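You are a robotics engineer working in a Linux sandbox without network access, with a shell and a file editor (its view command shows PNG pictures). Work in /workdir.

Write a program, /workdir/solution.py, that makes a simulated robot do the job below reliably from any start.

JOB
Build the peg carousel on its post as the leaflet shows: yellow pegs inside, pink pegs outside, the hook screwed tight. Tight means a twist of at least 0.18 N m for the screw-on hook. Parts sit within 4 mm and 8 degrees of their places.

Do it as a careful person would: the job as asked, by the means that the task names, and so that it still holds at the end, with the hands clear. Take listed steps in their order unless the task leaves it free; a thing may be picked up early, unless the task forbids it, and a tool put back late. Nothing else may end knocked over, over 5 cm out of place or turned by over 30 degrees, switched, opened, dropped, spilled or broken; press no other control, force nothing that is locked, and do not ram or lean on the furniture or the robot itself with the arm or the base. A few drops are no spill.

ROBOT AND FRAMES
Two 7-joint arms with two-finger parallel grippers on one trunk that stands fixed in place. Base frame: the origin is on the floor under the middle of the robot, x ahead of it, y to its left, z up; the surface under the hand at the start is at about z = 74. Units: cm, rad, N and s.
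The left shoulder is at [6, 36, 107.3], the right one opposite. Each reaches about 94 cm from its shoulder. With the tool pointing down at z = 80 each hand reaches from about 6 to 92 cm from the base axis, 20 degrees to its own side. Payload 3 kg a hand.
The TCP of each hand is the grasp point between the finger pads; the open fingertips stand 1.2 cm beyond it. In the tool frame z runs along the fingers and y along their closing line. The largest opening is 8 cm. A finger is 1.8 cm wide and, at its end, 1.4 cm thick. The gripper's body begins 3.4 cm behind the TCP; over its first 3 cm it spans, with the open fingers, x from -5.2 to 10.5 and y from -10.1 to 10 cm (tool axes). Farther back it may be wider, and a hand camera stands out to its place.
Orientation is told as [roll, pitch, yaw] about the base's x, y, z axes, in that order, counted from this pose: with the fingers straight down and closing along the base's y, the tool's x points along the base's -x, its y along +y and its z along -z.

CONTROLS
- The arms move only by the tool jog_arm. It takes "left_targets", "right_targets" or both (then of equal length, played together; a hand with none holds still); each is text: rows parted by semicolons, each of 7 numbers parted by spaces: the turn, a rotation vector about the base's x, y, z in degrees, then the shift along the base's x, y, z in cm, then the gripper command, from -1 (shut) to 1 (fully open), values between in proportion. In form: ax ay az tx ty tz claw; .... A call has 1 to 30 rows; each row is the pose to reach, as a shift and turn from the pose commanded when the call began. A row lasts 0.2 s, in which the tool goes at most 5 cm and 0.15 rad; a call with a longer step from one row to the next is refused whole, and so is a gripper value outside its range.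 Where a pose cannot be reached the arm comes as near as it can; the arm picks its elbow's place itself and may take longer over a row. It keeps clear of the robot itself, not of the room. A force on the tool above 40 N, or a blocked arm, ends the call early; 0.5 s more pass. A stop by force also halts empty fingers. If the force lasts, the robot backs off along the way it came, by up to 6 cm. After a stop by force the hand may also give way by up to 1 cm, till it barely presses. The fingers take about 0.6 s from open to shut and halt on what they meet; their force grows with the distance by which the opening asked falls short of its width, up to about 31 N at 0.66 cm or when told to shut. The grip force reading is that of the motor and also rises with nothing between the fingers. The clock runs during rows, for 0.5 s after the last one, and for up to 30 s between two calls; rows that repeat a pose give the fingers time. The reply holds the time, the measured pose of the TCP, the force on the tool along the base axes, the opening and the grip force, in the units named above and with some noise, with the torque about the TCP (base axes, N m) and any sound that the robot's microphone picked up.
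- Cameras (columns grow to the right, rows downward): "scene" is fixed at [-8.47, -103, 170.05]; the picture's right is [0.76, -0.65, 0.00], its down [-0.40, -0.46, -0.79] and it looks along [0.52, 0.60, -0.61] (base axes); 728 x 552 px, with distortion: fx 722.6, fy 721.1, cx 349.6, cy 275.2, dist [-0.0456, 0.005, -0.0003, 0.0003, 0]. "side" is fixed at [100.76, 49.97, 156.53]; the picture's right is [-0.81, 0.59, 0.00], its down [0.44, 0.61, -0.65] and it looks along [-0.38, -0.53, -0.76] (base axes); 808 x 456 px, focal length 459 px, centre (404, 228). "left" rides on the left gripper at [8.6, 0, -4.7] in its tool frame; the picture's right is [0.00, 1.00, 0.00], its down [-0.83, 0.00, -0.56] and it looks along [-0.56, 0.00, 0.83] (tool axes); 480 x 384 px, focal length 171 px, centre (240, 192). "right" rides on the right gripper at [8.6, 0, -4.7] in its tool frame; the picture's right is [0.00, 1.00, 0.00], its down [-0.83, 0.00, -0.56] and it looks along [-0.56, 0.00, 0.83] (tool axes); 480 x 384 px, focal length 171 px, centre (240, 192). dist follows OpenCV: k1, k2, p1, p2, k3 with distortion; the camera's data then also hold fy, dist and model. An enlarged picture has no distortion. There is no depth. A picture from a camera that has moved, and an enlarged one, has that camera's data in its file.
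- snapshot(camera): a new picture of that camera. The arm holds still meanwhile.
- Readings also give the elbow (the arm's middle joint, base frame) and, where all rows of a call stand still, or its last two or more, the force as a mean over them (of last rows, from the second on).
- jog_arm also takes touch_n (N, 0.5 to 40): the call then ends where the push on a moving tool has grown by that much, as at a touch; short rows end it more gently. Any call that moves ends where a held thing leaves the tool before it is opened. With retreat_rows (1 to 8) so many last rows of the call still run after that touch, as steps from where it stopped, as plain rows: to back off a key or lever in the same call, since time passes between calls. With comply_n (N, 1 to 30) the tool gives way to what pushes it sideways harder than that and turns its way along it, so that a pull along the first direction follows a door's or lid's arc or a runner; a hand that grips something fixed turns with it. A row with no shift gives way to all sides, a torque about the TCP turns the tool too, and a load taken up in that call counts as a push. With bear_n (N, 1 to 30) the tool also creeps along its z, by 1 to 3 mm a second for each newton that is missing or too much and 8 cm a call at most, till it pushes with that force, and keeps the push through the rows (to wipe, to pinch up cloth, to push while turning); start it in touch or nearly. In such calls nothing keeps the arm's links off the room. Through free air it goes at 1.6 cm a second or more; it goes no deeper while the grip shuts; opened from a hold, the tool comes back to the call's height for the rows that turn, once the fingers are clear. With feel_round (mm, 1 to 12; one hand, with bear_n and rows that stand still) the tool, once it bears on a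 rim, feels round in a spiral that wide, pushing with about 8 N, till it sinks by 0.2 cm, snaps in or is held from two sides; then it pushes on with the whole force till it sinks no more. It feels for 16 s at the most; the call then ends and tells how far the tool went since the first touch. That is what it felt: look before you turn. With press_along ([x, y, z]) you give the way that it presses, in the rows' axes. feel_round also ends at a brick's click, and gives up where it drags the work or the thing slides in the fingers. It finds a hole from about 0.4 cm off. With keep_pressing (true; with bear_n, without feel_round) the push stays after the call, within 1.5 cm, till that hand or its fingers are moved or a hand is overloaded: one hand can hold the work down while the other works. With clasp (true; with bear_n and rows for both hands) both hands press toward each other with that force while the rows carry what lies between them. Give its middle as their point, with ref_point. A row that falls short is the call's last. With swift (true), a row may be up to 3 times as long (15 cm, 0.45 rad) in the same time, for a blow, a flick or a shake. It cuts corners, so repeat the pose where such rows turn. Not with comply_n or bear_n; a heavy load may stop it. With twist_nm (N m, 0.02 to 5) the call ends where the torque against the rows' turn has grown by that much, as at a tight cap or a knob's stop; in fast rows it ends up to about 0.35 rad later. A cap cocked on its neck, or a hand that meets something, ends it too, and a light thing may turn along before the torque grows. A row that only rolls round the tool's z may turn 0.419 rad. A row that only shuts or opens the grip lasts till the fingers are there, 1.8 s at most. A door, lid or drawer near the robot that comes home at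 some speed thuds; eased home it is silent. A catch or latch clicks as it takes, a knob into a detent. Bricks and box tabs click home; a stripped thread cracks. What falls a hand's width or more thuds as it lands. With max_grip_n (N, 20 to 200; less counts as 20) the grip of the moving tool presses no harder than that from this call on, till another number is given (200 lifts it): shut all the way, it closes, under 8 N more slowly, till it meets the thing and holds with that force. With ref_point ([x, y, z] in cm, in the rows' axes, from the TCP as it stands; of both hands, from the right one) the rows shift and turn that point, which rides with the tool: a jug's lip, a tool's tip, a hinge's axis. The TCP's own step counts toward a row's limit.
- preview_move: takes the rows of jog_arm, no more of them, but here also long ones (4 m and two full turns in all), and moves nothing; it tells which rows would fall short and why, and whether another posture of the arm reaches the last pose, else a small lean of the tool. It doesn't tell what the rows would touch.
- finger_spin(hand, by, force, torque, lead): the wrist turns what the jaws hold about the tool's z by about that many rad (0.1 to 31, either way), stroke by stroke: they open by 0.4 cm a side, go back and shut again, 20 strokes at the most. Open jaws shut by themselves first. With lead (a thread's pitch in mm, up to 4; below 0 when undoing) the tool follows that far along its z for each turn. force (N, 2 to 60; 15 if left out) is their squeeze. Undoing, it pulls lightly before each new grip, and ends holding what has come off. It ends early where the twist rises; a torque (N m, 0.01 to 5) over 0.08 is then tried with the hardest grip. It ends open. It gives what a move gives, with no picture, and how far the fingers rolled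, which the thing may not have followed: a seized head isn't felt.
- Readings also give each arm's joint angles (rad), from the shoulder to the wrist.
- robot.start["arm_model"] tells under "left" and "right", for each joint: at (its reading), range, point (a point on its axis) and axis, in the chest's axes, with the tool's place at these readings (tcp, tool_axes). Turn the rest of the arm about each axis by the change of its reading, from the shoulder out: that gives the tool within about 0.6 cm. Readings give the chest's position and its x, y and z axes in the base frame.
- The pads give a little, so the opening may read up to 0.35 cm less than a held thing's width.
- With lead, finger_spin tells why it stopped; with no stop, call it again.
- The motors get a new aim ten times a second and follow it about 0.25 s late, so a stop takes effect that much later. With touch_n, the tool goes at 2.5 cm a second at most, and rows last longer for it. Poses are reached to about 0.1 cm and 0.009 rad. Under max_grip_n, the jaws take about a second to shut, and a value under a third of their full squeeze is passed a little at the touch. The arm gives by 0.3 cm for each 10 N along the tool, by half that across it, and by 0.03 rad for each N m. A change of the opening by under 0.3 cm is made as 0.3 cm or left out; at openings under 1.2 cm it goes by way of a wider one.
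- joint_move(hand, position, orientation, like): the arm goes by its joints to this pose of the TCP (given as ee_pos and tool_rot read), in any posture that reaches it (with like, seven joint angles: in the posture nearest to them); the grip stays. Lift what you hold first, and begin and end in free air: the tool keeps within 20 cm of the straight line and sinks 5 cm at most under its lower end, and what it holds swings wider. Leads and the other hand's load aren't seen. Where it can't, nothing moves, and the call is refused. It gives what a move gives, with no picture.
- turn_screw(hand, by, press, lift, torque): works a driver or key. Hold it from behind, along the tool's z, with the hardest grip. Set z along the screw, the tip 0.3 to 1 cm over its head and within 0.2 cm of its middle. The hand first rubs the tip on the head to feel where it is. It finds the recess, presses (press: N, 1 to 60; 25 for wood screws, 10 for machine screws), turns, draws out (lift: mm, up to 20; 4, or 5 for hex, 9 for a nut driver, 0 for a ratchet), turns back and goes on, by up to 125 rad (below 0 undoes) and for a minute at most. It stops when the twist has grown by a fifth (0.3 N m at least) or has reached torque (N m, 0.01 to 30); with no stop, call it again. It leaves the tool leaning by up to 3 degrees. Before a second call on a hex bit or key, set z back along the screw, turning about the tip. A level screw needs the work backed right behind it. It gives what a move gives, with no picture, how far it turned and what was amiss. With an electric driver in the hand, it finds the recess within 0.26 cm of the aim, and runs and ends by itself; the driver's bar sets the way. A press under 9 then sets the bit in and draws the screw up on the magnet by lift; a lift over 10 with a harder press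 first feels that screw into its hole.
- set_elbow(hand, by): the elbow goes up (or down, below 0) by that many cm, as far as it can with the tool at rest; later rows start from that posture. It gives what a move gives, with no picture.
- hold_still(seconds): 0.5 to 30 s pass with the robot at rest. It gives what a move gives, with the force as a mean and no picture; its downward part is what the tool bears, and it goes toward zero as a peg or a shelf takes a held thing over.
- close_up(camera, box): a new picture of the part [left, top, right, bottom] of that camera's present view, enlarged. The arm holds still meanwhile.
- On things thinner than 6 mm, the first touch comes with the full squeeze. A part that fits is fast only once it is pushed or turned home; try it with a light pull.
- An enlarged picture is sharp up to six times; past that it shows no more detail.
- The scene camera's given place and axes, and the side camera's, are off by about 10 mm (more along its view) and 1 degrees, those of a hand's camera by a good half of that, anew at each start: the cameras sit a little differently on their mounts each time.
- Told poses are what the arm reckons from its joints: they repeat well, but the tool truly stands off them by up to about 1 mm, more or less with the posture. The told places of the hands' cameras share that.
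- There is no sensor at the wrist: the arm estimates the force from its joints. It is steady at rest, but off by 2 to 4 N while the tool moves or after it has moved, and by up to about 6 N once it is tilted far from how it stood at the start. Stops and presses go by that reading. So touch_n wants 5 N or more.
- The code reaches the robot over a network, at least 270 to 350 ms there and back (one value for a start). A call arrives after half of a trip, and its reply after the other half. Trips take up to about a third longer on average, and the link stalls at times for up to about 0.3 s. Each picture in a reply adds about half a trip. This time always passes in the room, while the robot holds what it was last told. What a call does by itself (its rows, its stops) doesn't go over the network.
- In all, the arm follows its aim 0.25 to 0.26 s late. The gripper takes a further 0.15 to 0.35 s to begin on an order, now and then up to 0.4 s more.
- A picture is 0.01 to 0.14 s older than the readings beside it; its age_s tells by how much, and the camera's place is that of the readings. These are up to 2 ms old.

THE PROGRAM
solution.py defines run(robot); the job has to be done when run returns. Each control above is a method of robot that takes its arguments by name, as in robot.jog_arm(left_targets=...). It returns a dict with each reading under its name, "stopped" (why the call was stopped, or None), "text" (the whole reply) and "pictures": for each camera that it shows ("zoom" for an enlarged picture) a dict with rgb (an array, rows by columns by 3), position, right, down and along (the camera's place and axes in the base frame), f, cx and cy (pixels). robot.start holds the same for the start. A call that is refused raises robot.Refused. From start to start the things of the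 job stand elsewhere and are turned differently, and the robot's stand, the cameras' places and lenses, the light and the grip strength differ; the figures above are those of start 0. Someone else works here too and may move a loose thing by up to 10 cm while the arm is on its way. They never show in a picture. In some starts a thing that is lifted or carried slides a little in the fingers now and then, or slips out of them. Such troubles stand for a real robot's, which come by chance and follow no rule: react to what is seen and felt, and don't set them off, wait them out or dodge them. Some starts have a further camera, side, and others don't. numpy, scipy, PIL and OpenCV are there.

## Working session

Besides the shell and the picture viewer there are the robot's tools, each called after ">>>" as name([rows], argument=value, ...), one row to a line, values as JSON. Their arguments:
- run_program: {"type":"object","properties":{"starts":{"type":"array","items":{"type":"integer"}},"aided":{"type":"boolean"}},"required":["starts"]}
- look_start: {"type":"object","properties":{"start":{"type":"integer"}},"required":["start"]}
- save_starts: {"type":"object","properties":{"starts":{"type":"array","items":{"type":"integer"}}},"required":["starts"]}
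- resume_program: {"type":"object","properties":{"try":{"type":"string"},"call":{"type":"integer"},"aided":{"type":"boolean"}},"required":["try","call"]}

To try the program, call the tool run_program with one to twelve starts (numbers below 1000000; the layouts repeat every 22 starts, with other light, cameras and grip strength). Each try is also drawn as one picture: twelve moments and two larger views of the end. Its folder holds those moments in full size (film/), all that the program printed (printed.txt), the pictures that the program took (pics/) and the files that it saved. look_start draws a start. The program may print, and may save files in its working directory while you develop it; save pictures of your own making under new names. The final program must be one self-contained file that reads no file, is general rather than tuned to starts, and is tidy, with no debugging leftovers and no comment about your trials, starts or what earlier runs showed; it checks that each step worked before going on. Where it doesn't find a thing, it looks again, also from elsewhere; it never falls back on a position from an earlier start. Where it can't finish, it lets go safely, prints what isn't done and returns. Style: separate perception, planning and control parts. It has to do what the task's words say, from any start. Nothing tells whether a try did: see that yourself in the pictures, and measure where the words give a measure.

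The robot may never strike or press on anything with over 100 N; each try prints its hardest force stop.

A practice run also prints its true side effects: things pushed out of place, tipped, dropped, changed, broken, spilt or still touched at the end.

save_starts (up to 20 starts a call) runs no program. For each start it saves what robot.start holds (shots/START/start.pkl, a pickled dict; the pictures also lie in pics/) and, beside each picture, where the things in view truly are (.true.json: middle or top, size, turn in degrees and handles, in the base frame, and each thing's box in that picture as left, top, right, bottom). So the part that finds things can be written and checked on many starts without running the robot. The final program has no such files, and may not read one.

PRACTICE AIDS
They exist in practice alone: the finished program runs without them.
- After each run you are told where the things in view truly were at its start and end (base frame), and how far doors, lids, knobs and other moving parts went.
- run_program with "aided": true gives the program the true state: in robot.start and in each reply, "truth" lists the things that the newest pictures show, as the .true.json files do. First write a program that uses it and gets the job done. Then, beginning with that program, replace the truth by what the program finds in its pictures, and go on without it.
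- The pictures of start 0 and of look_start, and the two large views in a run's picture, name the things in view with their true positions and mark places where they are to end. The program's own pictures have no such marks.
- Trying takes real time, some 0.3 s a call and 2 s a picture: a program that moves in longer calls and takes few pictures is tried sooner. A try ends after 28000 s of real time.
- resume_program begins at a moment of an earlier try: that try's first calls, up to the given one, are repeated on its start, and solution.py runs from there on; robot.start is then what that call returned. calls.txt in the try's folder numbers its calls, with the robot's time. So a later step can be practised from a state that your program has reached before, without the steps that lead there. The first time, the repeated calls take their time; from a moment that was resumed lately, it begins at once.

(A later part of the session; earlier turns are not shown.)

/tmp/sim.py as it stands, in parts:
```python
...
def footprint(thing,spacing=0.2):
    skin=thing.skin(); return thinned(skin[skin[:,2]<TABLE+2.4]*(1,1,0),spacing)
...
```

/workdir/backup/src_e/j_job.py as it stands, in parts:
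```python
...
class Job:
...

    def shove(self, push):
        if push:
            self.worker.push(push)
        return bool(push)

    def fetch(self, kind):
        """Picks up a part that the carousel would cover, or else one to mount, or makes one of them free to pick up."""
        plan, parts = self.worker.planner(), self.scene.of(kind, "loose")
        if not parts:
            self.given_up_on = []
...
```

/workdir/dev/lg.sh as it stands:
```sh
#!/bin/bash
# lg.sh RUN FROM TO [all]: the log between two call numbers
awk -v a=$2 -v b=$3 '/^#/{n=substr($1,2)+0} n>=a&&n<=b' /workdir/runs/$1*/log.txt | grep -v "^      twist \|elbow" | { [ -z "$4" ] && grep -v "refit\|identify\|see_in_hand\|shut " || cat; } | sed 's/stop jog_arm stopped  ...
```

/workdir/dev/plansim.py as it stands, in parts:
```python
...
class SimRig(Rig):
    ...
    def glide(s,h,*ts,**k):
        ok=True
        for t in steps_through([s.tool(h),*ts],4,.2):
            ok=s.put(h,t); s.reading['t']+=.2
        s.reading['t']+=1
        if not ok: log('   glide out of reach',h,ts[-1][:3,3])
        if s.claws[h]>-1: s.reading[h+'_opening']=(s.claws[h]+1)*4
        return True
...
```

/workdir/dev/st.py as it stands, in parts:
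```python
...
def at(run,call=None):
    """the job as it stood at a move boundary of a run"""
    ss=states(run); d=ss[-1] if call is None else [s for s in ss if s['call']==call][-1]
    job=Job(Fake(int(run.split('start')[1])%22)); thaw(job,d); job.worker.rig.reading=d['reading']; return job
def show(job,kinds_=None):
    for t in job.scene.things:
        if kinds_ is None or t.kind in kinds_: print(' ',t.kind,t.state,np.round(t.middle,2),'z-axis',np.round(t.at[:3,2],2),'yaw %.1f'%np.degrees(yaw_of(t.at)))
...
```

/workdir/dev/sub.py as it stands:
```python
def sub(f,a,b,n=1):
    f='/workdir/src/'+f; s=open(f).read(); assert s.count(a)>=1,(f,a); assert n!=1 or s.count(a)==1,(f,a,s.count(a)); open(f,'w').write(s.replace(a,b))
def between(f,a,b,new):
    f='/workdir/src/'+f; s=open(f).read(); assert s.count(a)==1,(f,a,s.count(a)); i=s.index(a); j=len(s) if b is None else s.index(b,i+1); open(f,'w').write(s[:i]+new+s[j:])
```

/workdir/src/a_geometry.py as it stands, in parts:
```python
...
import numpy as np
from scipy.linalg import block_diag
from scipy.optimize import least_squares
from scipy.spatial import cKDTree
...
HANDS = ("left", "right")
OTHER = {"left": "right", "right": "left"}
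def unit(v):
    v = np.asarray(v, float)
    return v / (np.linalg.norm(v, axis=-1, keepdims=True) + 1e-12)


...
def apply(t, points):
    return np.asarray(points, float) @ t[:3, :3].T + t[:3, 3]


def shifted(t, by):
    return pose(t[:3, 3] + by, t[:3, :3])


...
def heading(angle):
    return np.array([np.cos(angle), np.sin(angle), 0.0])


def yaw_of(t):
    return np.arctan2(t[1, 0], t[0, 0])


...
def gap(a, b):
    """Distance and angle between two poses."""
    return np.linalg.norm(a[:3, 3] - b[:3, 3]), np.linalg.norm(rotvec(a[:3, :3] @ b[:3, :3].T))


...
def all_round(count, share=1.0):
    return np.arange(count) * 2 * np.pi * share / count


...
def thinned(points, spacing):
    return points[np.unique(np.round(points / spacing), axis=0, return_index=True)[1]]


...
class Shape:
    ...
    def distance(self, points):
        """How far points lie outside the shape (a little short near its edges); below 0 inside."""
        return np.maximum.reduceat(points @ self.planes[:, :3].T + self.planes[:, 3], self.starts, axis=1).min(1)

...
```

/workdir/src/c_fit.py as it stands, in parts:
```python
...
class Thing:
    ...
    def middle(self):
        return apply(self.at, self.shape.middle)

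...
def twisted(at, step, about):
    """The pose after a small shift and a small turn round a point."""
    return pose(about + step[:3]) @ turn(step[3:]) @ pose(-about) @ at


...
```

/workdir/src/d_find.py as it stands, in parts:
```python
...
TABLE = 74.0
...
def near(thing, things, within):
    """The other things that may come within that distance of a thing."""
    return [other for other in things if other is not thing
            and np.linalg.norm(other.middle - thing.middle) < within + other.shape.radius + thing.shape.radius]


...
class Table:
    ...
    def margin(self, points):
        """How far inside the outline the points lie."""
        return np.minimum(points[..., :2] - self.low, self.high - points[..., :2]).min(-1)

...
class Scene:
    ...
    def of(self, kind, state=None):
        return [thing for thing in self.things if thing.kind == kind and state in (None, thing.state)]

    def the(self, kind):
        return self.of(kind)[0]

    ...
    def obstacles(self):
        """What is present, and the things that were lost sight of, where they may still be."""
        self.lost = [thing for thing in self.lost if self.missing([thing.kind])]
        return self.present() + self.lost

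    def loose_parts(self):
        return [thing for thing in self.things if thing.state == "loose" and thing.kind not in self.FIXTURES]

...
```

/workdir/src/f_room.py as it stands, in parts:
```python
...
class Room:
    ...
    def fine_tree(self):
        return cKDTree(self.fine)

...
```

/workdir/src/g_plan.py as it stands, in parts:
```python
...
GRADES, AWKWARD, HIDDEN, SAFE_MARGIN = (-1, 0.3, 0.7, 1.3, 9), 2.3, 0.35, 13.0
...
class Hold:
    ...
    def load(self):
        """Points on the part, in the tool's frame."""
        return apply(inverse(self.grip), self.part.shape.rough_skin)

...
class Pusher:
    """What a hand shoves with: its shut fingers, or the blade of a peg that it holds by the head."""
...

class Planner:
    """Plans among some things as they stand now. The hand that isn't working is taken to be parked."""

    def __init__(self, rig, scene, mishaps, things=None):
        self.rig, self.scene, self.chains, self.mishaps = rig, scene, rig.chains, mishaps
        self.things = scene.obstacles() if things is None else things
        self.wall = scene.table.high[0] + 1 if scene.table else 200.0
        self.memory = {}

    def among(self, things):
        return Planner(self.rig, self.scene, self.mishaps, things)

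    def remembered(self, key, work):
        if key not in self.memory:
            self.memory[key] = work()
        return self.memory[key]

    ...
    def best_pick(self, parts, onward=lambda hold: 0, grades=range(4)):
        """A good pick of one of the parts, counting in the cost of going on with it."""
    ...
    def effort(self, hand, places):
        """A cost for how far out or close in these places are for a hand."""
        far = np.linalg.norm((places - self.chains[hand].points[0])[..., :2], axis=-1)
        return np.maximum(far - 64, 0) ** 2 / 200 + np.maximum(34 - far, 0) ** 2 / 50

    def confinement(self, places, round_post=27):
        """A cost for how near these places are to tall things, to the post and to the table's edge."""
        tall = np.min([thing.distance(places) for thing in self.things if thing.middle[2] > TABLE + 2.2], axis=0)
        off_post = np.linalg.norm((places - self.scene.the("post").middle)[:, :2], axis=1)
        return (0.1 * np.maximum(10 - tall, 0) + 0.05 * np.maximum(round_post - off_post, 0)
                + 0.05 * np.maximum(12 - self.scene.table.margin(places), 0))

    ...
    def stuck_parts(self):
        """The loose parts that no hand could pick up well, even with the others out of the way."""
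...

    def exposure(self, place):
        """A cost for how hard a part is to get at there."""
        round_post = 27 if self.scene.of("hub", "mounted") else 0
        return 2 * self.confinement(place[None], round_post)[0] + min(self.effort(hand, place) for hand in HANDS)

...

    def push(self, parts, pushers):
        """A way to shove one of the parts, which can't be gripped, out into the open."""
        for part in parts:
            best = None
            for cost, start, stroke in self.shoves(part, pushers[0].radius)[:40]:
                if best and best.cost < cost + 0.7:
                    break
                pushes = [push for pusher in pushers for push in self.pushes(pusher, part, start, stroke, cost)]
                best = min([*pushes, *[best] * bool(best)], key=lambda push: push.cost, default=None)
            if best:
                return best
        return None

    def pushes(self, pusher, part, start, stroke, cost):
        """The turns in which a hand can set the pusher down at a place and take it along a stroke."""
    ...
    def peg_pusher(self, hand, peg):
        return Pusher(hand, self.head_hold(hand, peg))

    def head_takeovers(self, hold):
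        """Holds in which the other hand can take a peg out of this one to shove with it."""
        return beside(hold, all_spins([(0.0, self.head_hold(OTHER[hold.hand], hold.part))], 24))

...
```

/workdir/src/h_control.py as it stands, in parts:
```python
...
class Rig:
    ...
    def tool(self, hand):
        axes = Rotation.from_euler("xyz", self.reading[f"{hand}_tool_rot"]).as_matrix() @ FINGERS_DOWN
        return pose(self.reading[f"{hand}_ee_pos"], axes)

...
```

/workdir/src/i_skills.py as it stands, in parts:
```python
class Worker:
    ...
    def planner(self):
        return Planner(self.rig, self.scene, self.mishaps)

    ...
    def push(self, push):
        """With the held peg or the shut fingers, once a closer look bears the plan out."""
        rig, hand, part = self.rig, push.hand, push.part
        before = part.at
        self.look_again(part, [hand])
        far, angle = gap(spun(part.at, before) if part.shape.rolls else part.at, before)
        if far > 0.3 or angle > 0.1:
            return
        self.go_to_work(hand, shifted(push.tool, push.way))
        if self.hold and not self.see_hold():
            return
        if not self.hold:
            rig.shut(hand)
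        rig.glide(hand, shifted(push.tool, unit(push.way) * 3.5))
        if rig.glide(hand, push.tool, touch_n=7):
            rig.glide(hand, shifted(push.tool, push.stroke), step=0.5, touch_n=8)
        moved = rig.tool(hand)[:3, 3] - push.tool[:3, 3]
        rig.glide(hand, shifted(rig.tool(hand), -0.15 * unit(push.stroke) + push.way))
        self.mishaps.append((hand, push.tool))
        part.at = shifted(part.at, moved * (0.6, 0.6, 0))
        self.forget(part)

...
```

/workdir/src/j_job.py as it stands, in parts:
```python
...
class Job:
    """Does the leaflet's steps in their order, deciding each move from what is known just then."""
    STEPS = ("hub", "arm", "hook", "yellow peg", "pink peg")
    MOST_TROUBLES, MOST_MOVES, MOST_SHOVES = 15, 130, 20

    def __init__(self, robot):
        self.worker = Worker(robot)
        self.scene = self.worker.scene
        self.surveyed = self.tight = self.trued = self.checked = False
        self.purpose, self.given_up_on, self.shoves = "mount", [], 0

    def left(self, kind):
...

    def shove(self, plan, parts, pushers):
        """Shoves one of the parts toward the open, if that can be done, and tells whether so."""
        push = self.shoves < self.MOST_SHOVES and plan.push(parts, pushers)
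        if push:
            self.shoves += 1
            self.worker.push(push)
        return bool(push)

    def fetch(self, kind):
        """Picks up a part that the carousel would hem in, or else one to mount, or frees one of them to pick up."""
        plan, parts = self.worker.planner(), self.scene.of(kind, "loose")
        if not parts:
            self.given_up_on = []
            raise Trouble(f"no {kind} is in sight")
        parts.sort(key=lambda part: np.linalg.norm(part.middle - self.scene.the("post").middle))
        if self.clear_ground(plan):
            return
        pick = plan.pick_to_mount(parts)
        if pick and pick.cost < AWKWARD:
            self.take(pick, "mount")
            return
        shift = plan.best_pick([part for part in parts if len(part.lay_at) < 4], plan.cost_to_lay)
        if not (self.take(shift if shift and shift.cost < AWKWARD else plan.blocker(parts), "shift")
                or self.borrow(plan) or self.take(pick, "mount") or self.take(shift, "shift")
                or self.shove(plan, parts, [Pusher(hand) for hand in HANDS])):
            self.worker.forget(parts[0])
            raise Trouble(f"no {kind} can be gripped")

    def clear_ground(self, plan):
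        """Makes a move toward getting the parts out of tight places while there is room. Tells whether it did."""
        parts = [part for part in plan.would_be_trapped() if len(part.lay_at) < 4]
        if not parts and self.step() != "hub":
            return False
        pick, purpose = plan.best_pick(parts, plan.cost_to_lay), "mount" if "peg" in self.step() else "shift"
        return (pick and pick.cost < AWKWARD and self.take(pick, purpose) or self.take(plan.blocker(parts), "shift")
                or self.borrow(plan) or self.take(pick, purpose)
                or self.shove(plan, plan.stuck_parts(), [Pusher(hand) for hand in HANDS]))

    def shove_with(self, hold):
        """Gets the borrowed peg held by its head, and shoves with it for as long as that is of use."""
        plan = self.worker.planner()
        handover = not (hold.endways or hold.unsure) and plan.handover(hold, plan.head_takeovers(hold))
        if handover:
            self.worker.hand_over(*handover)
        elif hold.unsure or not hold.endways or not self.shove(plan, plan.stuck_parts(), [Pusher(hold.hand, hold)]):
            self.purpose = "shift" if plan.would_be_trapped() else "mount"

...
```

```bash
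cd /workdir; cat > /tmp/e.py <<'E'
exec(open('/workdir/dev/sub.py').read())
sub('a_geometry.py','''from scipy.linalg import block_diag
''','''from scipy import ndimage
from scipy.linalg import block_diag
''')
sub('g_plan.py','''class Planner:
    """Plans among''','''def footprint(thing):
    """Points of a thing that a pusher may meet, seen from above, as complex numbers."""
    skin = thing.skin()
    return thinned(skin[skin[:, 2] < TABLE + 2.4] * (1, 1, 0), 0.2) @ (1, 1j, 0)


class Slide:
    """Foretells how a part slides and turns on the table, among fixed things, ahead of a round pusher.
    Places are complex numbers."""
    STEP, CELL, CELLS, FRICTION = 0.25, 0.2, 300, 0.3

    def __init__(self, part, fixed):
        self.middle = (part.middle + part.skin().mean(0)) / 2 @ (1, 1j, 0)
        self.outline, self.gyration = footprint(part) - self.middle, 0.7 * part.shape.radius
        taken = np.zeros((self.CELLS, self.CELLS), bool)
        for thing in fixed:
            taken[self.cells(footprint(thing))] = True
        self.gaps = self.CELL * ndimage.gaussian_filter(ndimage.distance_transform_edt(~taken), 1)
        self.away = np.exp(1j * np.arctan2(*np.gradient(self.gaps)[::-1]))

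    def cells(self, places):
        offsets = (places - self.middle) / self.CELL
        return tuple((each + self.CELLS / 2).round().astype(int).clip(0, self.CELLS - 1)
                     for each in (offsets.real, offsets.imag))

    def tracks(self, starts, aheads, radius, length):
        """For each step along each line: the part's middle, whether it has been wedged, and the pusher's least room."""
        def nudge(levers, normals, depths, slips):
            give = 1 + ((levers.conj() * normals * [[1], [1j]]).imag / self.gyration) ** 2
            push = np.maximum(depths, 0) / give[0]
            drag = np.clip(-(slips / normals).imag / give[1], -self.FRICTION * push, self.FRICTION * push)
            places[:] += normals * (push + 1j * drag)
            spins[:] *= np.exp(1j * (levers.conj() * normals * (push + 1j * drag)).imag / self.gyration ** 2)

        places, spins, lines = np.full(len(starts), self.middle), np.ones(len(starts), complex), np.arange(len(starts))
        tips = starts + np.arange(0, length + self.STEP, self.STEP)[:, None] * aheads
        track, wedged = [], []
        for tip in tips:
            for share in (1, 0):
                points = places[:, None] + self.outline * spins[:, None]
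                met = points[lines, np.abs(points - tip[:, None]).argmin(1)]
                normals, depths = (met - tip) / np.abs(met - tip), radius - np.abs(met - tip)
                nudge(met - places, normals, depths, -share * self.STEP * aheads)
                points = places[:, None] + self.outline * spins[:, None]
                held = points[lines, self.gaps[self.cells(points)].argmin(1)]
                walls, inside = self.away[self.cells(held)], 0.3 - self.gaps[self.cells(held)]
                nudge(held - places, walls, inside, 0)
            track.append(places.copy())
            wedged.append((depths > -0.05) & (inside > 0) & ((walls / normals).real < -0.4) & (abs(held - met) < 3))
        return np.array(track), np.maximum.accumulate(wedged), np.minimum.accumulate(self.gaps[self.cells(tips)])


class Planner:
    """Plans among''')
between('g_plan.py','''    def exposure(self, place):''','''    def push(self, parts, pushers):''','''    def exposure(self, places):
        """A cost for how hard a part is to get at in these places."""
        round_post = 27 if self.scene.of("hub", "mounted") else 0
        return 2 * self.confinement(places, round_post) + np.min([self.effort(hand, places) for hand in HANDS], axis=0)

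    def lines_at(self, part, radius):
        """Lines on which a pusher meets the part: each as a start behind it, a way ahead, and the run-up to it."""
        low = part.skin()[part.skin()[:, 2] < TABLE + 2.4] - part.middle
        for angle, offset in itertools.product(all_round(16), np.arange(-3, 3.1, 0.3)):
            ahead = heading(yaw_of(self.scene.the("rack").at) + angle)
            off_line = np.abs(low @ np.cross(Z, ahead) - offset)
            if (off_line < 0.3).any():
                back = (low[off_line < radius + 0.35] @ ahead).min() - radius - 0.55
                start = (part.middle + back * ahead + offset * np.cross(Z, ahead)) * (1, 1, 0)
                if self.room("left").fine_tree.query(start + Z * (TABLE + 0.8))[0] > 0.6 * radius + 0.3:
                    yield start, ahead, (low[off_line < 0.65 * radius] @ ahead).min() - 0.7 * radius - back

    def shoves(self, part, radius):
        """Shoves that would take the part farther into the open, each as a cost, a start and a stroke; the best first.
        Each is judged with the pusher on its line and a little to either side."""
        lines, loose = list(self.lines_at(part, radius)), self.scene.loose_parts()
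        if not lines:
            return []
        starts, aheads, run_ups = (np.array(column) for column in zip(*lines))
        slide = Slide(part, [thing for thing in near(part, self.things, 22) if thing not in loose])
        beside_line = np.vstack([starts + offset * np.cross(Z, aheads) for offset in (0, -0.25, 0.25)])
        tracks = slide.tracks(beside_line @ (1, 1j, 0), np.tile(aheads @ (1, 1j, 0), 3), radius, 19 + run_ups.max())
        now, options = self.exposure(part.middle[None])[0], {}
        for length in (3, 5, 8, 13, 19):
            steps = np.tile((length + run_ups) // slide.STEP, 3).astype(int)
            ends, wedged, room = (each[steps, np.arange(len(steps))] for each in tracks)
            ends = part.middle + np.outer((ends - slide.middle).real, X) + np.outer((ends - slide.middle).imag, Y)
            outcomes = (self.exposure(ends) + wedged * (self.exposure(ends) < 99) * 1.5).reshape(3, -1)
            costs = (outcomes.mean(0) + outcomes.max(0)) / 2
            inside = self.scene.table.margin(part.middle + length * aheads) > 9
            for k in np.flatnonzero((outcomes.min(0) < now + 0.2) & (room[:len(lines)] > 0.7 * radius + 0.3) & inside):
                swept = part.middle + np.arange(length + 2)[:, None] * aheads[k]
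                shoved = sum(other.distance(swept).min() < 2 for other in near(part, loose, length))
                cost = costs[k] + 0.03 * length + 0.4 * shoved + 0.15 * run_ups[k]
                options.setdefault((length, *aheads[k]), []).append((cost, starts[k], (length + run_ups[k]) * aheads[k]))
        best = (option for alike in options.values() for option in sorted(alike, key=lambda option: option[0])[:2])
        return sorted(best, key=lambda option: option[0])

''')
sub('g_plan.py','''            for cost, start, stroke in self.shoves(part, pushers[0].radius)[:40]:
''','''            radius = pushers[0].radius
            for cost, start, stroke in self.remembered((part, radius), lambda: self.shoves(part, radius))[:60]:
''')
sub('g_plan.py',"wedged * (self.exposure(ends) < 99) * 1.5","1.5 * wedged")
E
cat dev/sub.py; python /tmp/e.py
cat > /tmp/s3.py <<'E'
exec(open('/workdir/dev/st.py').read())
D=pickle.load(open('/workdir/data/pushes.pkl','rb')); errs=[]; jam=[]
for o in D:
    if o['how']=='touch' and o['went']<1 and not o['run'].endswith('118'): continue
    job=at(o['run'],o['call']); part=min(job.scene.loose_parts(),key=lambda t:np.linalg.norm(t.at-o['at']))
    fixed=[t for t in near(part,job.scene.obstacles(),22) if t not in job.scene.loose_parts()]
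    s=Slide(part,fixed); u=unit(o['stroke'])@(1,1j,0)
    tr,st,room=s.tracks(o['start']@(1,1j,0)+1j*u*np.array([-0.25,0,0.25]),np.full(3,u),o['radius'],np.linalg.norm(o['stroke']))
    idx=np.where(st.any(0),st.argmax(0),len(st)-1); end=(tr[idx,np.arange(3)]-s.middle)/u
    real=(Thing('',part.shape,o['after']).middle-part.middle)@(1,1j,0)/u
    errs.append(abs(end.mean()-real)); jam.append((o['how']=='touch',st[-1].mean()))
    if o['how']=='touch' or st.any(): print(o['run'][4:],o['call'],o['how'],'%.1f'%o['went'],'real',np.round(real,1),'sim',np.round(end,1),st[-1].astype(int),room[-1,1].round(1))
jam=np.array(jam,float)
print('err median %.1f mean %.1f'%(np.median(errs),np.mean(errs)),'jam hit %.2f false %.2f'%(jam[jam[:,0]==1,1].mean(),jam[jam[:,0]==0,1].mean()))
E
time python /tmp/s3.py
```

```text
def sub(f,a,b,n=1):
    f='/workdir/src/'+f; s=open(f).read(); assert s.count(a)>=1,(f,a); assert n!=1 or s.count(a)==1,(f,a,s.count(a)); open(f,'w').write(s.replace(a,b))
def between(f,a,b,new):
    f='/workdir/src/'+f; s=open(f).read(); assert s.count(a)==1,(f,a,s.count(a)); i=s.index(a); j=len(s) if b is None else s.index(b,i+1); open(f,'w').write(s[:i]+new+s[j:])
start52 373 touch 7.2 real (4.1-0.6j) sim [4.2-1.3j 4.9-2.1j 3.8-1.9j] [1 0 0] 2.9
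start52 392 touch 4.6 real (1.3-0.6j) sim [0.5-0.5j 0.7-0.5j 0.9-0.6j] [1 1 1] 2.2
start52 420 touch 4.9 real (1.5-1.1j) sim [0.6-0.4j 0.7-0.5j 0.8-0.5j] [1 1 1] 2.3
start52 434 touch 1.1 real (0.1-0j) sim [-0.+0.1j -0.+0.1j -0.+0.1j] [1 1 1] 1.5
start52 462 ok 14.1 real (6.6-1.4j) sim [1.2-0.4j 1.2-0.5j 2.3-0.5j] [1 1 1] 2.9
start57 556 touch 6.0 real (3.2-0.2j) sim [7.7-0.5j 7.7-0.1j 7.7+0.1j] [0 0 0] 0.5
start59 258 ok 13.7 real (12.7-1.9j) sim [12.4+2.1j 13.2+0.1j  0.1+0.1j] [0 0 1] 2.2
start100 236 ok 20.2 real (6.4-1.1j) sim [3.8-1.9j 3.1-1.8j 2.3-1.7j] [1 1 1] 2.2
start104 204 touch 2.5 real (-0.3+0.1j) sim [-0.6-0.4j -0.5+0.1j  0.6-2.7j] [1 1 0] 0.0
start81 234 ok 13.7 real (12.9-1.4j) sim [12.5+2.j  13.2-0.1j  0.1+0.1j] [0 0 1] 2.2
start111 468 touch 7.5 real (6.7-0.8j) sim [15.9-2.1j 10.6-1.9j  7.8-1.7j] [0 0 0] 4.4
start111 560 ok 14.8 real (1.6-2.6j) sim [-0.1+0.1j -0. +0.1j -0.1+0.1j] [1 1 1] 2.4
start111 1557 ok 13.7 real (10.5+3.7j) sim [ 2.3+0.3j 12.6+1.7j 12.9-0.9j] [1 0 0] 1.0
start111 1571 ok 8.9 real (5.5+1.9j) sim [7.4+1.j  8. +0.2j 0.1-0.2j] [0 0 1] 1.6
start118 372 touch 7.4 real (3.1-1.9j) sim [6.2-2.4j 4.6-2.1j 3.6-1.9j] [0 0 0] 4.2
start118 391 touch 1.6 real (0.2-0.2j) sim [0.9-0.4j 1.8-0.7j 3.8-1.7j] [1 1 0] 2.3
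start118 405 touch 0.8 real (-0-0j) sim [0.5-0.3j 1. -0.2j 0.9-0.3j] [1 1 1] 2.2
start118 433 touch 3.5 real (2.1-1.3j) sim [1.4-0.3j 2.3-0.6j 2.4-0.7j] [1 1 1] 2.8
start118 461 ok 3.7 real (2.5+0.2j) sim [3.1+0.4j 3.2+0.3j 0.4+0.1j] [0 0 1] 1.4
start119 196 ok 19.7 real (19.1+0.3j) sim [ 1.3+0.1j 19.1-0.2j 16.4-3.8j] [1 0 0] 1.2
start121 263 ok 20.2 real (13.2-2.1j) sim [12.9+1.8j 10.5-0.8j 12. -2.j ] [0 1 0] 3.0
err median 2.1 mean 3.2 jam hit 0.61 false 0.08
real	0m2.653s
user	0m2.523s
sys	0m0.112s
```

```bash
cd /workdir; cat > /tmp/s4.py <<'E'
exec(open('/workdir/dev/st.py').read())
D=pickle.load(open('/workdir/data/pushes.pkl','rb'))
for o in D:
    if not (o['run'].endswith('118') or o['run'].endswith('t52') or len(sys.argv)>1): continue
    job=at(o['run'],o['call']); part=min(job.scene.loose_parts(),key=lambda t:np.linalg.norm(t.at-o['at'])); h=job.worker.hold
    plan=job.worker.planner(); t=time.time()
    pushers=[Pusher(h.hand,h)] if h else [Pusher(x) for x in HANDS]
    p=plan.push([part],pushers); t=time.time()-t
    other=h and plan.push([part],[plan.peg_pusher(OTHER[h.hand],h.part)])
    print(o['run'][9:],o['call'],part.middle[:2].round(0),'was',o['stroke'][:2].round(0),'now',p and (p.hand[0],p.stroke[:2].round(0).tolist(),round(float(p.cost),1)),'other',other and (other.stroke[:2].round(0).tolist(),round(float(other.cost),1)),'%.1fs'%t)
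E
time python /tmp/s4.py all
```

```text
52 264 [72.  4.] was [-13.  -5.] now ('r', [-2.0, -5.0], 1.1) other ([-2.0, -5.0], 1.0) 2.4s
52 373 [87. 11.] was [ -8. -19.] now ('l', [-0.0, 20.0], 3.6) other ([3.0, -3.0], 4.6) 0.9s
52 392 [85.  7.] was [ -6. -13.] now ('l', [-5.0, -2.0], 3.9) other ([-0.0, 6.0], 4.1) 1.9s
52 420 [86.  7.] was [ -5. -13.] now ('l', [-4.0, -4.0], 3.8) other ([-4.0, -4.0], 4.3) 1.5s
52 434 [84.  6.] was [ -8. -19.] now ('l', [-5.0, -2.0], 3.5) other ([-5.0, -2.0], 3.6) 1.3s
52 462 [85.  7.] was [-10. -10.] now ('l', [-7.0, -7.0], 3.7) other ([-7.0, -7.0], 4.1) 1.4s
52 476 [80.  3.] was [-13.  -6.] now ('l', [-3.0, -8.0], 2.0) other ([-3.0, -8.0], 2.2) 1.3s
118 231 [ 86. -13.] was [ -8. -19.] now ('r', [-5.0, -2.0], 1.7) other ([-2.0, -4.0], 2.8) 3.2s
118 248 [89.  7.] was [-0.  4.] now ('r', [-2.0, 5.0], 4.2) other ([-10.0, -10.0], 2.9) 3.2s
118 262 [72.  4.] was [-13.  -5.] now ('r', [-8.0, -3.0], 1.0) other ([-8.0, -3.0], 1.0) 2.5s
118 372 [89. 10.] was [ -8. -19.] now ('l', [-0.0, 14.0], 3.8) other ([3.0, -3.0], 4.9) 1.1s
118 391 [86.  8.] was [ -6. -13.] now ('l', [-0.0, 20.0], 3.5) other ([-0.0, 6.0], 4.2) 1.0s
118 405 [86.  8.] was [ -8. -19.] now ('l', [-0.0, 20.0], 3.5) other ([-0.0, 6.0], 4.2) 0.9s
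118 419 [85.  8.] was [-0.  4.] now ('l', [-0.0, 20.0], 3.5) other ([-0.0, 6.0], 4.2) 0.9s
118 433 [86.  8.] was [ -6. -13.] now ('l', [-0.0, 20.0], 3.4) other ([-2.0, 5.0], 4.1) 1.0s
118 447 [84.  7.] was [-0.  4.] now ('l', [-4.0, -4.0], 3.8) other ([-4.0, -4.0], 4.0) 1.3s
118 461 [84. 10.] was [ 0. -4.] now ('l', [3.0, 3.0], 3.9) other ([-0.0, 4.0], 4.1) 2.2s
118 475 [85.  8.] was [4. 2.] now ('l', [5.0, 13.0], 3.9) other ([-0.0, 6.0], 4.1) 1.6s
118 489 [88.  9.] was [-0. 20.] now ('l', [-6.0, -13.0], 3.8) other ([-1.0, 3.0], 4.2) 1.1s
118 1139 [90. 12.] was [-0. 20.] now ('l', [-1.0, -3.0], 3.9) other None 4.4s
118 1263 [63.  5.] was [-6.  6.] now ('r', [-6.0, 6.0], 1.3) other ([-6.0, 6.0], 1.4) 1.1s
118 1486 [92. 21.] was [-15.  15.] now ('l', [-14.0, 14.0], 2.5) other None 1.0s
118 1498 [91. 13.] was [-0. 20.] now ('l', [-8.0, 18.0], 3.8) other None 0.9s
118 1549 [93. 15.] was [-0. 14.] now ('l', [-0.0, 6.0], 4.0) other None 2.4s
118 1597 [95. 18.] was [-0.  9.] now ('l', [-0.0, 14.0], 4.3) other None 5.0s
118 1644 [97. 25.] was [-13.   5.] now ('l', [-19.0, 8.0], 3.9) other None 5.3s
real	1m26.478s
user	1m26.362s
sys	0m0.096s
```

```bash
cd /workdir; cat > dev/shovesim.py <<'E'
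# closed loop: planner against a noisy slide model.  shovesim.py RUN CALL X Y TRIALS
import sys; ARGS=sys.argv[1:]
exec(open('/workdir/dev/st.py').read())
run,call,x,y,trials=ARGS[0],int(ARGS[1]),float(ARGS[2]),float(ARGS[3]),int(ARGS[4])
import inspect as _i
src=open('/workdir/src/g_plan.py').read(); src=src[src.index('class Slide:'):src.index('class Planner:')]
src=src.replace('class Slide:','class Real:').replace('track.append(places.copy())','track.append(np.array([places,spins]))'); exec(src)
counts=[]
for trial in range(trials):
    rng=np.random.default_rng(trial); job=at(run,call); w=job.worker; h=w.hold
    part=min(job.scene.loose_parts(),key=lambda t:np.linalg.norm(t.middle[:2]-(x,y))); hand=h.hand; words=[]
    part.at=twisted(part.at,np.r_[rng.normal(0,0.5,2),0,Z*rng.normal(0,0.1)],part.middle)
    for n in range(15):
        plan=w.planner(); bare=plan.among([t for t in plan.things if t is part or t not in job.scene.loose_parts()])
        pick=bare.best_pick([part])
        if pick and pick.cost<AWKWARD: break
        ps={k:plan.push([part],[plan.peg_pusher(k,h.part)]) for k in HANDS}
        if ps[hand] is None or (ps[OTHER[hand]] and ps[OTHER[hand]].cost<ps[hand].cost-1): hand=OTHER[hand]; words.append('swap')
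        p=ps[hand]
        if p is None: n=99; break
        tip=apply(p.tool,plan.peg_pusher(hand,h.part).tip)@(1,1j,0); u=unit(p.stroke)@(1,1j,0)
        s=Real(part,[t for t in near(part,plan.things,22) if t not in job.scene.loose_parts()]); s.FRICTION=rng.uniform(0.1,0.7); s.gyration*=rng.uniform(0.8,1.2)
        tr,wed,_=s.tracks(np.array([tip+1j*u*rng.normal(0,0.25)]),np.array([u]),0.6,np.linalg.norm(p.stroke))
        k=min(wed[:,0].argmax()+2,len(tr)-1) if wed.any() else -1
        d=tr[k,0,0]-s.middle
        part.at=shifted(twisted(part.at,np.r_[0,0,0,Z*np.angle(tr[k,1,0])],np.array([s.middle.real,s.middle.imag,0])),(d.real,d.imag,0))
        w.mishaps.append((hand,p.tool)); words.append('(%.0f,%.0f)%s'%(*part.middle[:2],'w'*int(wed.any())))
    counts.append(n); print(n,' '.join(words),flush=True)
print(counts)
E
(timeout 550 python dev/shovesim.py 040_start118 372 89 10 6 > /tmp/o1 2>&1 &  timeout 550 python dev/shovesim.py 040_start118 248 89 7 6 > /tmp/o2 2>&1; wait); cat /tmp/o1 /tmp/o2
```

```text
1 (82,2)
2 (89,19) (87,31)
3 (84,5) (78,4) (72,-0)
1 (82,-1)
1 (82,3)
2 (89,23) (84,28)
[1, 2, 3, 1, 1, 2]
1 swap (79,-1)
1 swap (78,-5)
2 swap (74,2) (70,-1)
2 swap (78,0) (75,-2)
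1 swap (79,-1)
1 swap (79,-2)
[1, 1, 2, 2, 1, 1]
```

```bash
cd /workdir; (timeout 280 python dev/shovesim.py 040_start118 391 86 8 5 > /tmp/o1 2>&1 &  timeout 280 python dev/shovesim.py 040_start118 461 84 10 5 > /tmp/o2 2>&1; wait); cat /tmp/o1 /tmp/o2;  (timeout 280 python dev/shovesim.py 039_start111 468 91 15 5 > /tmp/o1 2>&1 &  timeout 280 python dev/shovesim.py 040_start118 1498 91 13 5 > /tmp/o2 2>&1; wait); cat /tmp/o1 /tmp/o2
```

```text
2 (83,26) (79,35)
1 (83,25)
2 (83,26) (79,35)
1 (78,-0)
2 (85,21) (82,25)
[2, 1, 2, 1, 2]
2 (85,12) (82,29)
2 (86,12) (87,29)
2 (86,12) (83,23)
3 (86,15) (86,24) (77,31)
3 (86,13) (84,23) (79,34)
[2, 2, 2, 3, 3]
1 (77,3)
1 (78,5)
2 (82,9) (72,4)
1 (79,3)
1 (77,2)
[1, 1, 2, 1, 1]
2 (90,21) (82,31)
2 (90,21) (85,31)
2 (92,21) (86,28)
4 (89,9) (86,13) (87,19) (81,36)
2 (89,21) (86,28)
[2, 2, 2, 4, 2]
```

```bash
cd /workdir; cat > /tmp/e.py <<'E'
exec(open('/workdir/dev/sub.py').read())
sub('i_skills.py','''        if rig.glide(hand, push.tool, touch_n=7):
            rig.glide(hand, shifted(push.tool, push.stroke), step=0.5, touch_n=8)
''','''        going = rig.glide(hand, push.tool, touch_n=7)
        while going:
            start = rig.tool(hand)
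            there = rig.glide(hand, shifted(push.tool, push.stroke), step=0.5, touch_n=8)
            going = not there and gap(start, rig.tool(hand))[0] > 2
''')
sub('j_job.py','MOST_TROUBLES, MOST_MOVES, MOST_SHOVES = 15, 130, 20','MOST_TROUBLES, MOST_MOVES, MOST_SHOVES = 15, 190, 36')
between('j_job.py','''    def shove(self, plan, parts, pushers):''','''    def fetch(self, kind):''','''    def shove(self, push):
        """Makes the shove, if there is one, and tells whether it did."""
        if not push or self.shoves >= self.MOST_SHOVES:
            return False
        self.shoves, self.shoved_with = self.shoves + 1, self.worker.hold
        self.worker.push(push)
        return True

''')
sub('j_job.py','self.shove(plan, parts, [Pusher(hand) for hand in HANDS])','self.shove(plan.push(parts, FINGER_PUSHERS))')
sub('j_job.py','self.shove(plan, plan.stuck_parts(), [Pusher(hand) for hand in HANDS])','self.shove(plan.push(plan.stuck_parts(), FINGER_PUSHERS))')
sub('j_job.py','''        elif hold.unsure or not hold.endways or not self.shove(plan, plan.stuck_parts(), [Pusher(hold.hand, hold)]):
''','''        elif hold.unsure or not hold.endways or not self.shove(plan.push_with(hold, self.shoved_with is hold)):
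''')
sub('j_job.py','''        self.purpose, self.given_up_on, self.shoves = "mount", [], 0
''','''        self.purpose, self.given_up_on, self.shoves, self.shoved_with = "mount", [], 0, None
''')
sub('g_plan.py','''def footprint(thing):''','''FINGER_PUSHERS = [Pusher(hand) for hand in HANDS]


def footprint(thing):''')
sub('g_plan.py','''    def head_takeovers(self, hold):''','''    def push_with(self, hold, choosy):
        """A shove for a stuck part with the held peg; if choosy, none that the other hand would do much better."""
        for part in self.stuck_parts():
            push = self.push([part], [Pusher(hold.hand, hold)])
            rival = push and choosy and self.push([part], [self.peg_pusher(OTHER[hold.hand], hold.part)])
            if push and not (rival and rival.cost < push.cost - 1):
                return push
        return None

    def head_takeovers(self, hold):''')
E
python /tmp/e.py; awk 'length>120 {print FILENAME": "$0}' src/*.py; python dev/unused.py; sed -i 's/len(sys.argv)>1/True/' /tmp/s4.py; sed -i "s/^    other=.*/    other=None/" /tmp/s4.py; time python /tmp/s4.py | grep -v "^118\|^52 " | sed 's/other None//'
```

```text
src/g_plan.py:                 options.setdefault((length, *aheads[k]), []).append((cost, starts[k], (length + run_ups[k]) * aheads[k]))
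def run
undefined set()
40 239 [79. 18.] was [-0. 20.] now ('l', [-0.0, 20.0], 2.9)  1.3s
41 236 [57. 10.] was [-6. -6.] now ('r', [-6.0, -6.0], 0.8)  2.2s
45 287 [89. -6.] was [-8. -3.] now ('r', [-8.0, -3.0], 2.6)  3.8s
45 362 [91. 15.] was [-14. -14.] now ('l', [-14.0, -14.0], 3.7)  1.1s
45 976 [71. 32.] was [-4.  9.] now ('l', [0.0, 6.0], 0.8)  0.7s
49 229 [49.  1.] was [ -8. -19.] now ('r', [3.0, -3.0], 2.1)  4.2s
47 326 [75.  8.] was [-0. 20.] now ('l', [8.0, 19.0], 1.8)  0.9s
57 498 [60. -5.] was [-10. -10.] now ('r', [0.0, -20.0], 2.2)  1.4s
57 556 [59. -5.] was [ 14. -14.] now ('r', [-10.0, -10.0], 2.8)  2.2s
57 574 [ 59. -10.] was [ 14. -14.] now ('r', [10.0, -10.0], 2.7)  1.8s
57 589 [62. -8.] was [  0. -20.] now ('r', [0.0, -20.0], 2.2)  1.9s
59 242 [47. 10.] was [0. 9.] now ('r', [3.0, 8.0], 0.8)  2.1s
59 258 [58.  9.] was [14. -0.] now ('r', [14.0, -0.0], 0.7)  1.6s
86 275 [32. 42.] was [  8. -18.] now ('r', [4.0, 4.0], 2.1)  1.3s
86 294 [35. 40.] was [ 0. 14.] now ('r', [1.0, 3.0], 2.0)  1.9s
86 811 [37. 46.] was [ 0. 14.] now ('l', [0.0, 14.0], 2.5)  1.2s
86 838 [37. 46.] was [ 0. 14.] now ('l', [0.0, 14.0], 2.5)  1.4s
86 851 [37. 46.] was [ 0. 14.] now ('l', [0.0, 14.0], 2.6)  1.4s
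100 221 [67. -5.] was [-0. -6.] now ('l', [-0.0, -6.0], 0.8)  1.2s
100 236 [78.  4.] was [ -8. -19.] now ('l', [0.0, 14.0], 2.2)  1.6s
100 251 [74. -2.] was [ -0. -10.] now ('l', [-0.0, -14.0], 1.7)  0.8s
102 245 [58. 19.] was [20. -0.] now ('l', [4.0, 4.0], 1.8)  1.5s
102 262 [71. 14.] was [8. 3.] now ('l', [8.0, 3.0], 1.0)  1.3s
104 204 [55. -7.] was [  8. -18.] now None  0.3s
104 305 [50. 22.] was [-6. -6.] now ('l', [-6.0, -6.0], 0.8)  2.1s
106 224 [79. 17.] was [-0. 20.] now ('l', [-0.0, 20.0], 2.4)  0.9s
108 308 [32. 42.] was [  8. -18.] now ('r', [-0.0, -14.0], 2.1)  1.9s
108 326 [35. 39.] was [ -5. -13.] now ('r', [-0.0, -14.0], 1.7)  1.6s
108 342 [33. 39.] was [-3. -8.] now ('r', [-0.0, -14.0], 1.5)  1.4s
108 1105 [48.  0.] was [ -8. -18.] now ('r', [14.0, -14.0], 1.9)  1.3s
108 1140 [48.  0.] was [13. -5.] now ('l', [13.0, -5.0], 2.0)  1.1s
108 1157 [55.  0.] was [ -8. -18.] now ('l', [6.0, -6.0], 1.3)  1.1s
79 252 [61.  5.] was [-9. -0.] now ('r', [-0.0, 9.0], 1.6)  2.5s
81 234 [58.  9.] was [14.  0.] now ('r', [14.0, 0.0], 0.7)  1.6s
81 1113 [47. 10.] was [3. 8.] now ('l', [3.0, 8.0], 0.4)  2.1s
111 391 [89. -6.] was [-8. -3.] now ('r', [-8.0, -3.0], 2.5)  3.1s
111 468 [91. 15.] was [-14. -14.] now ('l', [-14.0, -14.0], 3.3)  1.0s
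111 544 [86. 11.] was [-10. -10.] now ('l', [-5.0, -13.0], 3.2)  1.0s
111 560 [83. 10.] was [-14.  -6.] now ('l', [-10.0, -10.0], 2.6)  1.0s
111 650 [80. 12.] was [-18.  -8.] now ('l', [-14.0, -0.0], 3.0)  0.9s
111 1542 [64. -3.] was [-8. 20.] now ('r', [2.0, 6.0], 4.0)  1.1s
111 1557 [63. 27.] was [-0. 14.] now ('r', [-0.0, 14.0], 1.9)  0.8s
111 1571 [64. -3.] was [-9. -0.] now ('r', [-9.0, -0.0], 3.4)  0.8s
111 1585 [59. -5.] was [-0. 20.] now ('r', [-0.0, 20.0], 2.5)  1.1s
112 200 [75. 23.] was [-0. 20.] now ('l', [-0.0, 20.0], 1.7)  1.5s
113 317 [75.  8.] was [-0. 20.] now ('l', [-0.0, 14.0], 1.8)  1.5s
114 229 [80.  0.] was [-3. -8.] now ('r', [-3.0, -8.0], 2.0)  1.2s
115 264 [49.  1.] was [ -8. -19.] now ('r', [0.0, 14.0], 1.4)  2.4s
128 230 [79. 18.] was [-0. 20.] now ('l', [2.0, 5.0], 3.2)  0.6s
128 764 [57. 24.] was [-0. 14.] now ('l', [-8.0, 18.0], 1.4)  2.6s
128 843 [79. 37.] was [-7.  7.] now ('l', [-9.0, 4.0], 1.0)  0.8s
116 283 [67. 20.] was [0. 9.] now ('l', [-3.0, 8.0], 0.8)  2.4s
117 1118 [ 59. -24.] was [ 14. -14.] now ('r', [-5.0, -13.0], 2.1)  1.2s
117 1133 [ 67. -26.] was [ -0. -20.] now ('r', [-8.0, -18.0], 1.4)  0.9s
119 196 [69. 19.] was [ 0. 20.] now ('l', [0.0, 4.0], 2.0)  1.6s
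120 211 [60.  5.] was [10. 10.] now ('l', [8.0, 3.0], 1.6)  0.8s
121 263 [79. 10.] was [ -8. -19.] now ('l', [4.0, 4.0], 1.7)  2.0s
122 219 [67. -5.] was [ 0. -6.] now ('r', [0.0, -6.0], 0.8)  2.4s
122 234 [78.  4.] was [-0. 20.] now ('r', [-0.0, 20.0], 2.3)  1.0s
real	2m25.080s
user	2m24.821s
sys	0m0.232s
```

```bash
cd /workdir; cat > /tmp/e.py <<'E'
exec(open('/workdir/dev/sub.py').read())
sub('g_plan.py','''        track, wedged = [], []
        for tip in tips:
''','''        track, wedged = [places.copy()], [np.zeros(len(starts), bool)]
        for tip in tips[1:]:
''')
sub('g_plan.py','''            track.append(places.copy())
            wedged.append((depths > -0.05) & (inside > 0) & ((walls / normals).real < -0.4) & (abs(held - met) < 3))
        return np.array(track), np.maximum.accumulate(wedged), np.minimum.accumulate(self.gaps[self.cells(tips)])
''','''            squeezed = (depths > -0.05) & (inside > 0) & ((walls / normals).real < -0.4) & (np.abs(held - met) < 3)
            wedged.append(wedged[-1] | squeezed)
            track.append(np.where(wedged[-1], track[-1], places))
        return np.array(track), np.array(wedged), np.minimum.accumulate(self.gaps[self.cells(tips)])
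''')
sub('g_plan.py','1.5 * wedged','0.4 * wedged')
sub('g_plan.py','''                cost = costs[k] + 0.03 * length + 0.4 * shoved + 0.15 * run_ups[k]
                options.setdefault((length, *aheads[k]), []).append((cost, starts[k], (length + run_ups[k]) * aheads[k]))
''','''                cost = costs[k] + 0.02 * length + 0.4 * shoved + 0.15 * run_ups[k]
                stroke = (length + run_ups[k]) * aheads[k]
                options.setdefault((length, *aheads[k]), []).append((cost, starts[k], stroke))
''')
E
python /tmp/e.py; python - <<'E'
s=open('/workdir/dev/shovesim.py').read()
s=s.replace(""".replace('track.append(places.copy())','track.append(np.array([places,spins]))')""",""".replace('track.append(np.where(wedged[-1], track[-1], places))','track.append(np.array([places,spins]))').replace('[places.copy()]','[np.array([places,spins])]')""")
s=s.replace("rng.normal(0,0.5,2),0,Z*rng.normal(0,0.1)","rng.normal(0,0.05,2),0,Z*rng.normal(0,0.02)").replace("counts.append(n); print(n,' '.join(words),flush=True)","counts.append(n); last=' '.join(words) if n>=max(counts) else last").replace("print(counts)","print(run,call,counts,last)")
open('/workdir/dev/shovesim.py','w').write(s)
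E
cat > /tmp/l <<'E'
040_start119 196 69 19
039_start128 230 79 18
035_start49 229 49 1
036_start86 275 32 42
037_start102 245 58 19
040_start121 263 79 10
036_start47 326 75 8
037_start100 236 78 4
040_start118 391 86 8
039_start111 468 91 15
037_start108 1105 48 0
036_start57 498 60 -5
E
time (cat /tmp/l | timeout 570 xargs -P2 -L1 sh -c 'python dev/shovesim.py $0 $1 $2 $3 4 2>&1 | tail -1')
```

```text
039_start128 230 [1, 1, 2, 1] (82,19) (87,25)
040_start119 196 [1, 1, 2, 2] (73,23) (79,29)
035_start49 229 [5, 1, 1, 1] (50,2) (49,-1) (51,-2) (51,-2) (48,-0)
037_start102 245 [2, 1, 2, 2] (60,20) (63,27)
040_start121 263 [1, 1, 1, 1] (82,17)
036_start47 326 [1, 1, 1, 1] (78,17)
037_start100 236 [3, 1, 2, 1] (79,9) (79,11) (74,22)
040_start118 391 [2, 1, 2, 1] (83,25) (81,30)
039_start111 468 [1, 1, 2, 1] (82,9) (72,4)
037_start108 1105 [1, 1, 1, 1] (42,-18)
036_start57 498 [1, 1, 1, 1] (60,-20)
real	9m30.003s
user	3m11.099s
sys	0m2.378s
```

```bash
cd /workdir; pkill -f shovesim; sed -i "s/w.mishaps.append((hand,p.tool)); words/print(n,hand,part.middle,p.stroke,'%.1f'%p.cost,pick and '%.1f'%pick.cost,flush=True) if trials==1 else 0; w.mishaps.append((hand,p.tool)); words/" dev/shovesim.py; timeout 100 python dev/shovesim.py 036_start86 275 32 42 1; dev/lg.sh 036_start86 240 330 | grep -v look_again; python - <<'E'
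exec(open('/workdir/dev/st.py').read())
job=at('036_start86',275); show(job,('rack','post','leaflet')); print(job.scene.table.low,job.scene.table.high)
E
```

```text
#252 t497 pick left yellow peg site(0, 0, -2.75) [60.1 -0.9 75.83] tilt15 open3.4 cost0.19
#260 t540 hand_over to right [0. 0. 0.05] [60.2 -9.21 83.47]
#275 t566 push right yellow peg [31.98 41.91 74.82] from [31.05 40.72 80.2 ] by [ 7.63 -18.46 0. ] tilt34 cost2.28
#290 t609 search
#294 t620 push right yellow peg [35.16 40.12 74.83] from [35.24 31.83 80.12] by [ 0.01 13.73 0. ] tilt34 cost2.25
#305 t649 search
#308 t654 hand_over to left [ 0.76 -0. -3.01] [60.25 -9.36 83.63]
#322 t684 put_down left yellow peg site(0, 0, -3.1) [65.93 -5.07 75.69] tilt16 open3.0 cost1.00
  rack loose [48.59 39.98 77.24] z-axis [-0.  0.  1.] yaw -0.0
  post loose [43.04  9.97 79.36] z-axis [0. 0. 1.] yaw -0.1
  leaflet loose [77.15  7.16 87.19] z-axis [0. 0. 1.] yaw 2.3
[ 24. -59.] [92. 79.]
```

```bash
cd /workdir; cat > /tmp/a.py <<'E'
exec(open('/workdir/dev/st.py').read())
job=at('036_start86',275); w=job.worker; h=w.hold
part=min(job.scene.loose_parts(),key=lambda t:np.linalg.norm(t.middle[:2]-(32,42)))
import faulthandler; faulthandler.dump_traceback_later(40,exit=True)
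plan=w.planner(); t=time.time(); bare=plan.among([t for t in plan.things if t is part or t not in job.scene.loose_parts()]); print(bare.best_pick([part]),time.time()-t,flush=True)
for k in HANDS:
    t=time.time(); p=plan.push([part],[plan.peg_pusher(k,h.part)]); print(k,p and (p.stroke,p.cost),time.time()-t,flush=True)
E
python /tmp/a.py 2>&1 | cut -c1-200 | tail -20
```

```text
Pick(hold=Hold(hand='left', part=Thing(kind='yellow peg', shape=<__main__.Shape object at 0x7faf94107ed0>, at=array([[ 0.77,  0.09,  0.63, 34.16],
       [-0.64,  0.08,  0.77, 44.55],
       [ 0.02, -0.99,  0.12, 75.24],
       [ 0.  ,  0.  ,  0.  ,  1.  ]]), colour='yellow', views=[], state='loose', sure=False, lay_at=[]), site=Site(point=(0, 0, -4.3), width=1.1, cost=0.35, closing=None, sink=0.6, aligns=True), grip=
       [-0.14,  0.02,  0.99, -0.79],
       [ 0.99,  0.  ,  0.14, -4.2 ],
       [ 0.  ,  0.  ,  0.  ,  1.  ]]), unsure=False), tool=array([[ 0.78,  0.59,  0.21, 31.45],
       [ 0.57, -0.81,  0.15, 41.26],
       [ 0.26,  0.  , -0.97, 75.52],
       [ 0.  ,  0.  ,  0.  ,  1.  ]]), opening=np.float64(4.085124045362405), way=array([0., 0., 7.]), cost=np.float64(4.165651821681868)) 0.8181407451629639
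Timeout (0:00:40)!
Thread 0x00007fafa9732780 (most recent call first):
  File "/workdir/src/e_kinematics.py", line 126 in __call__
  File "/workdir/src/e_kinematics.py", line 153 in body_clearance
  File "/workdir/src/f_room.py", line 42 in for_body
  File "/workdir/src/g_plan.py", line 834 in <lambda>
  File "/workdir/src/g_plan.py", line 837 in pushes
  File "/workdir/src/g_plan.py", line 815 in push
  File "/tmp/a.py", line 7 in <module>
```

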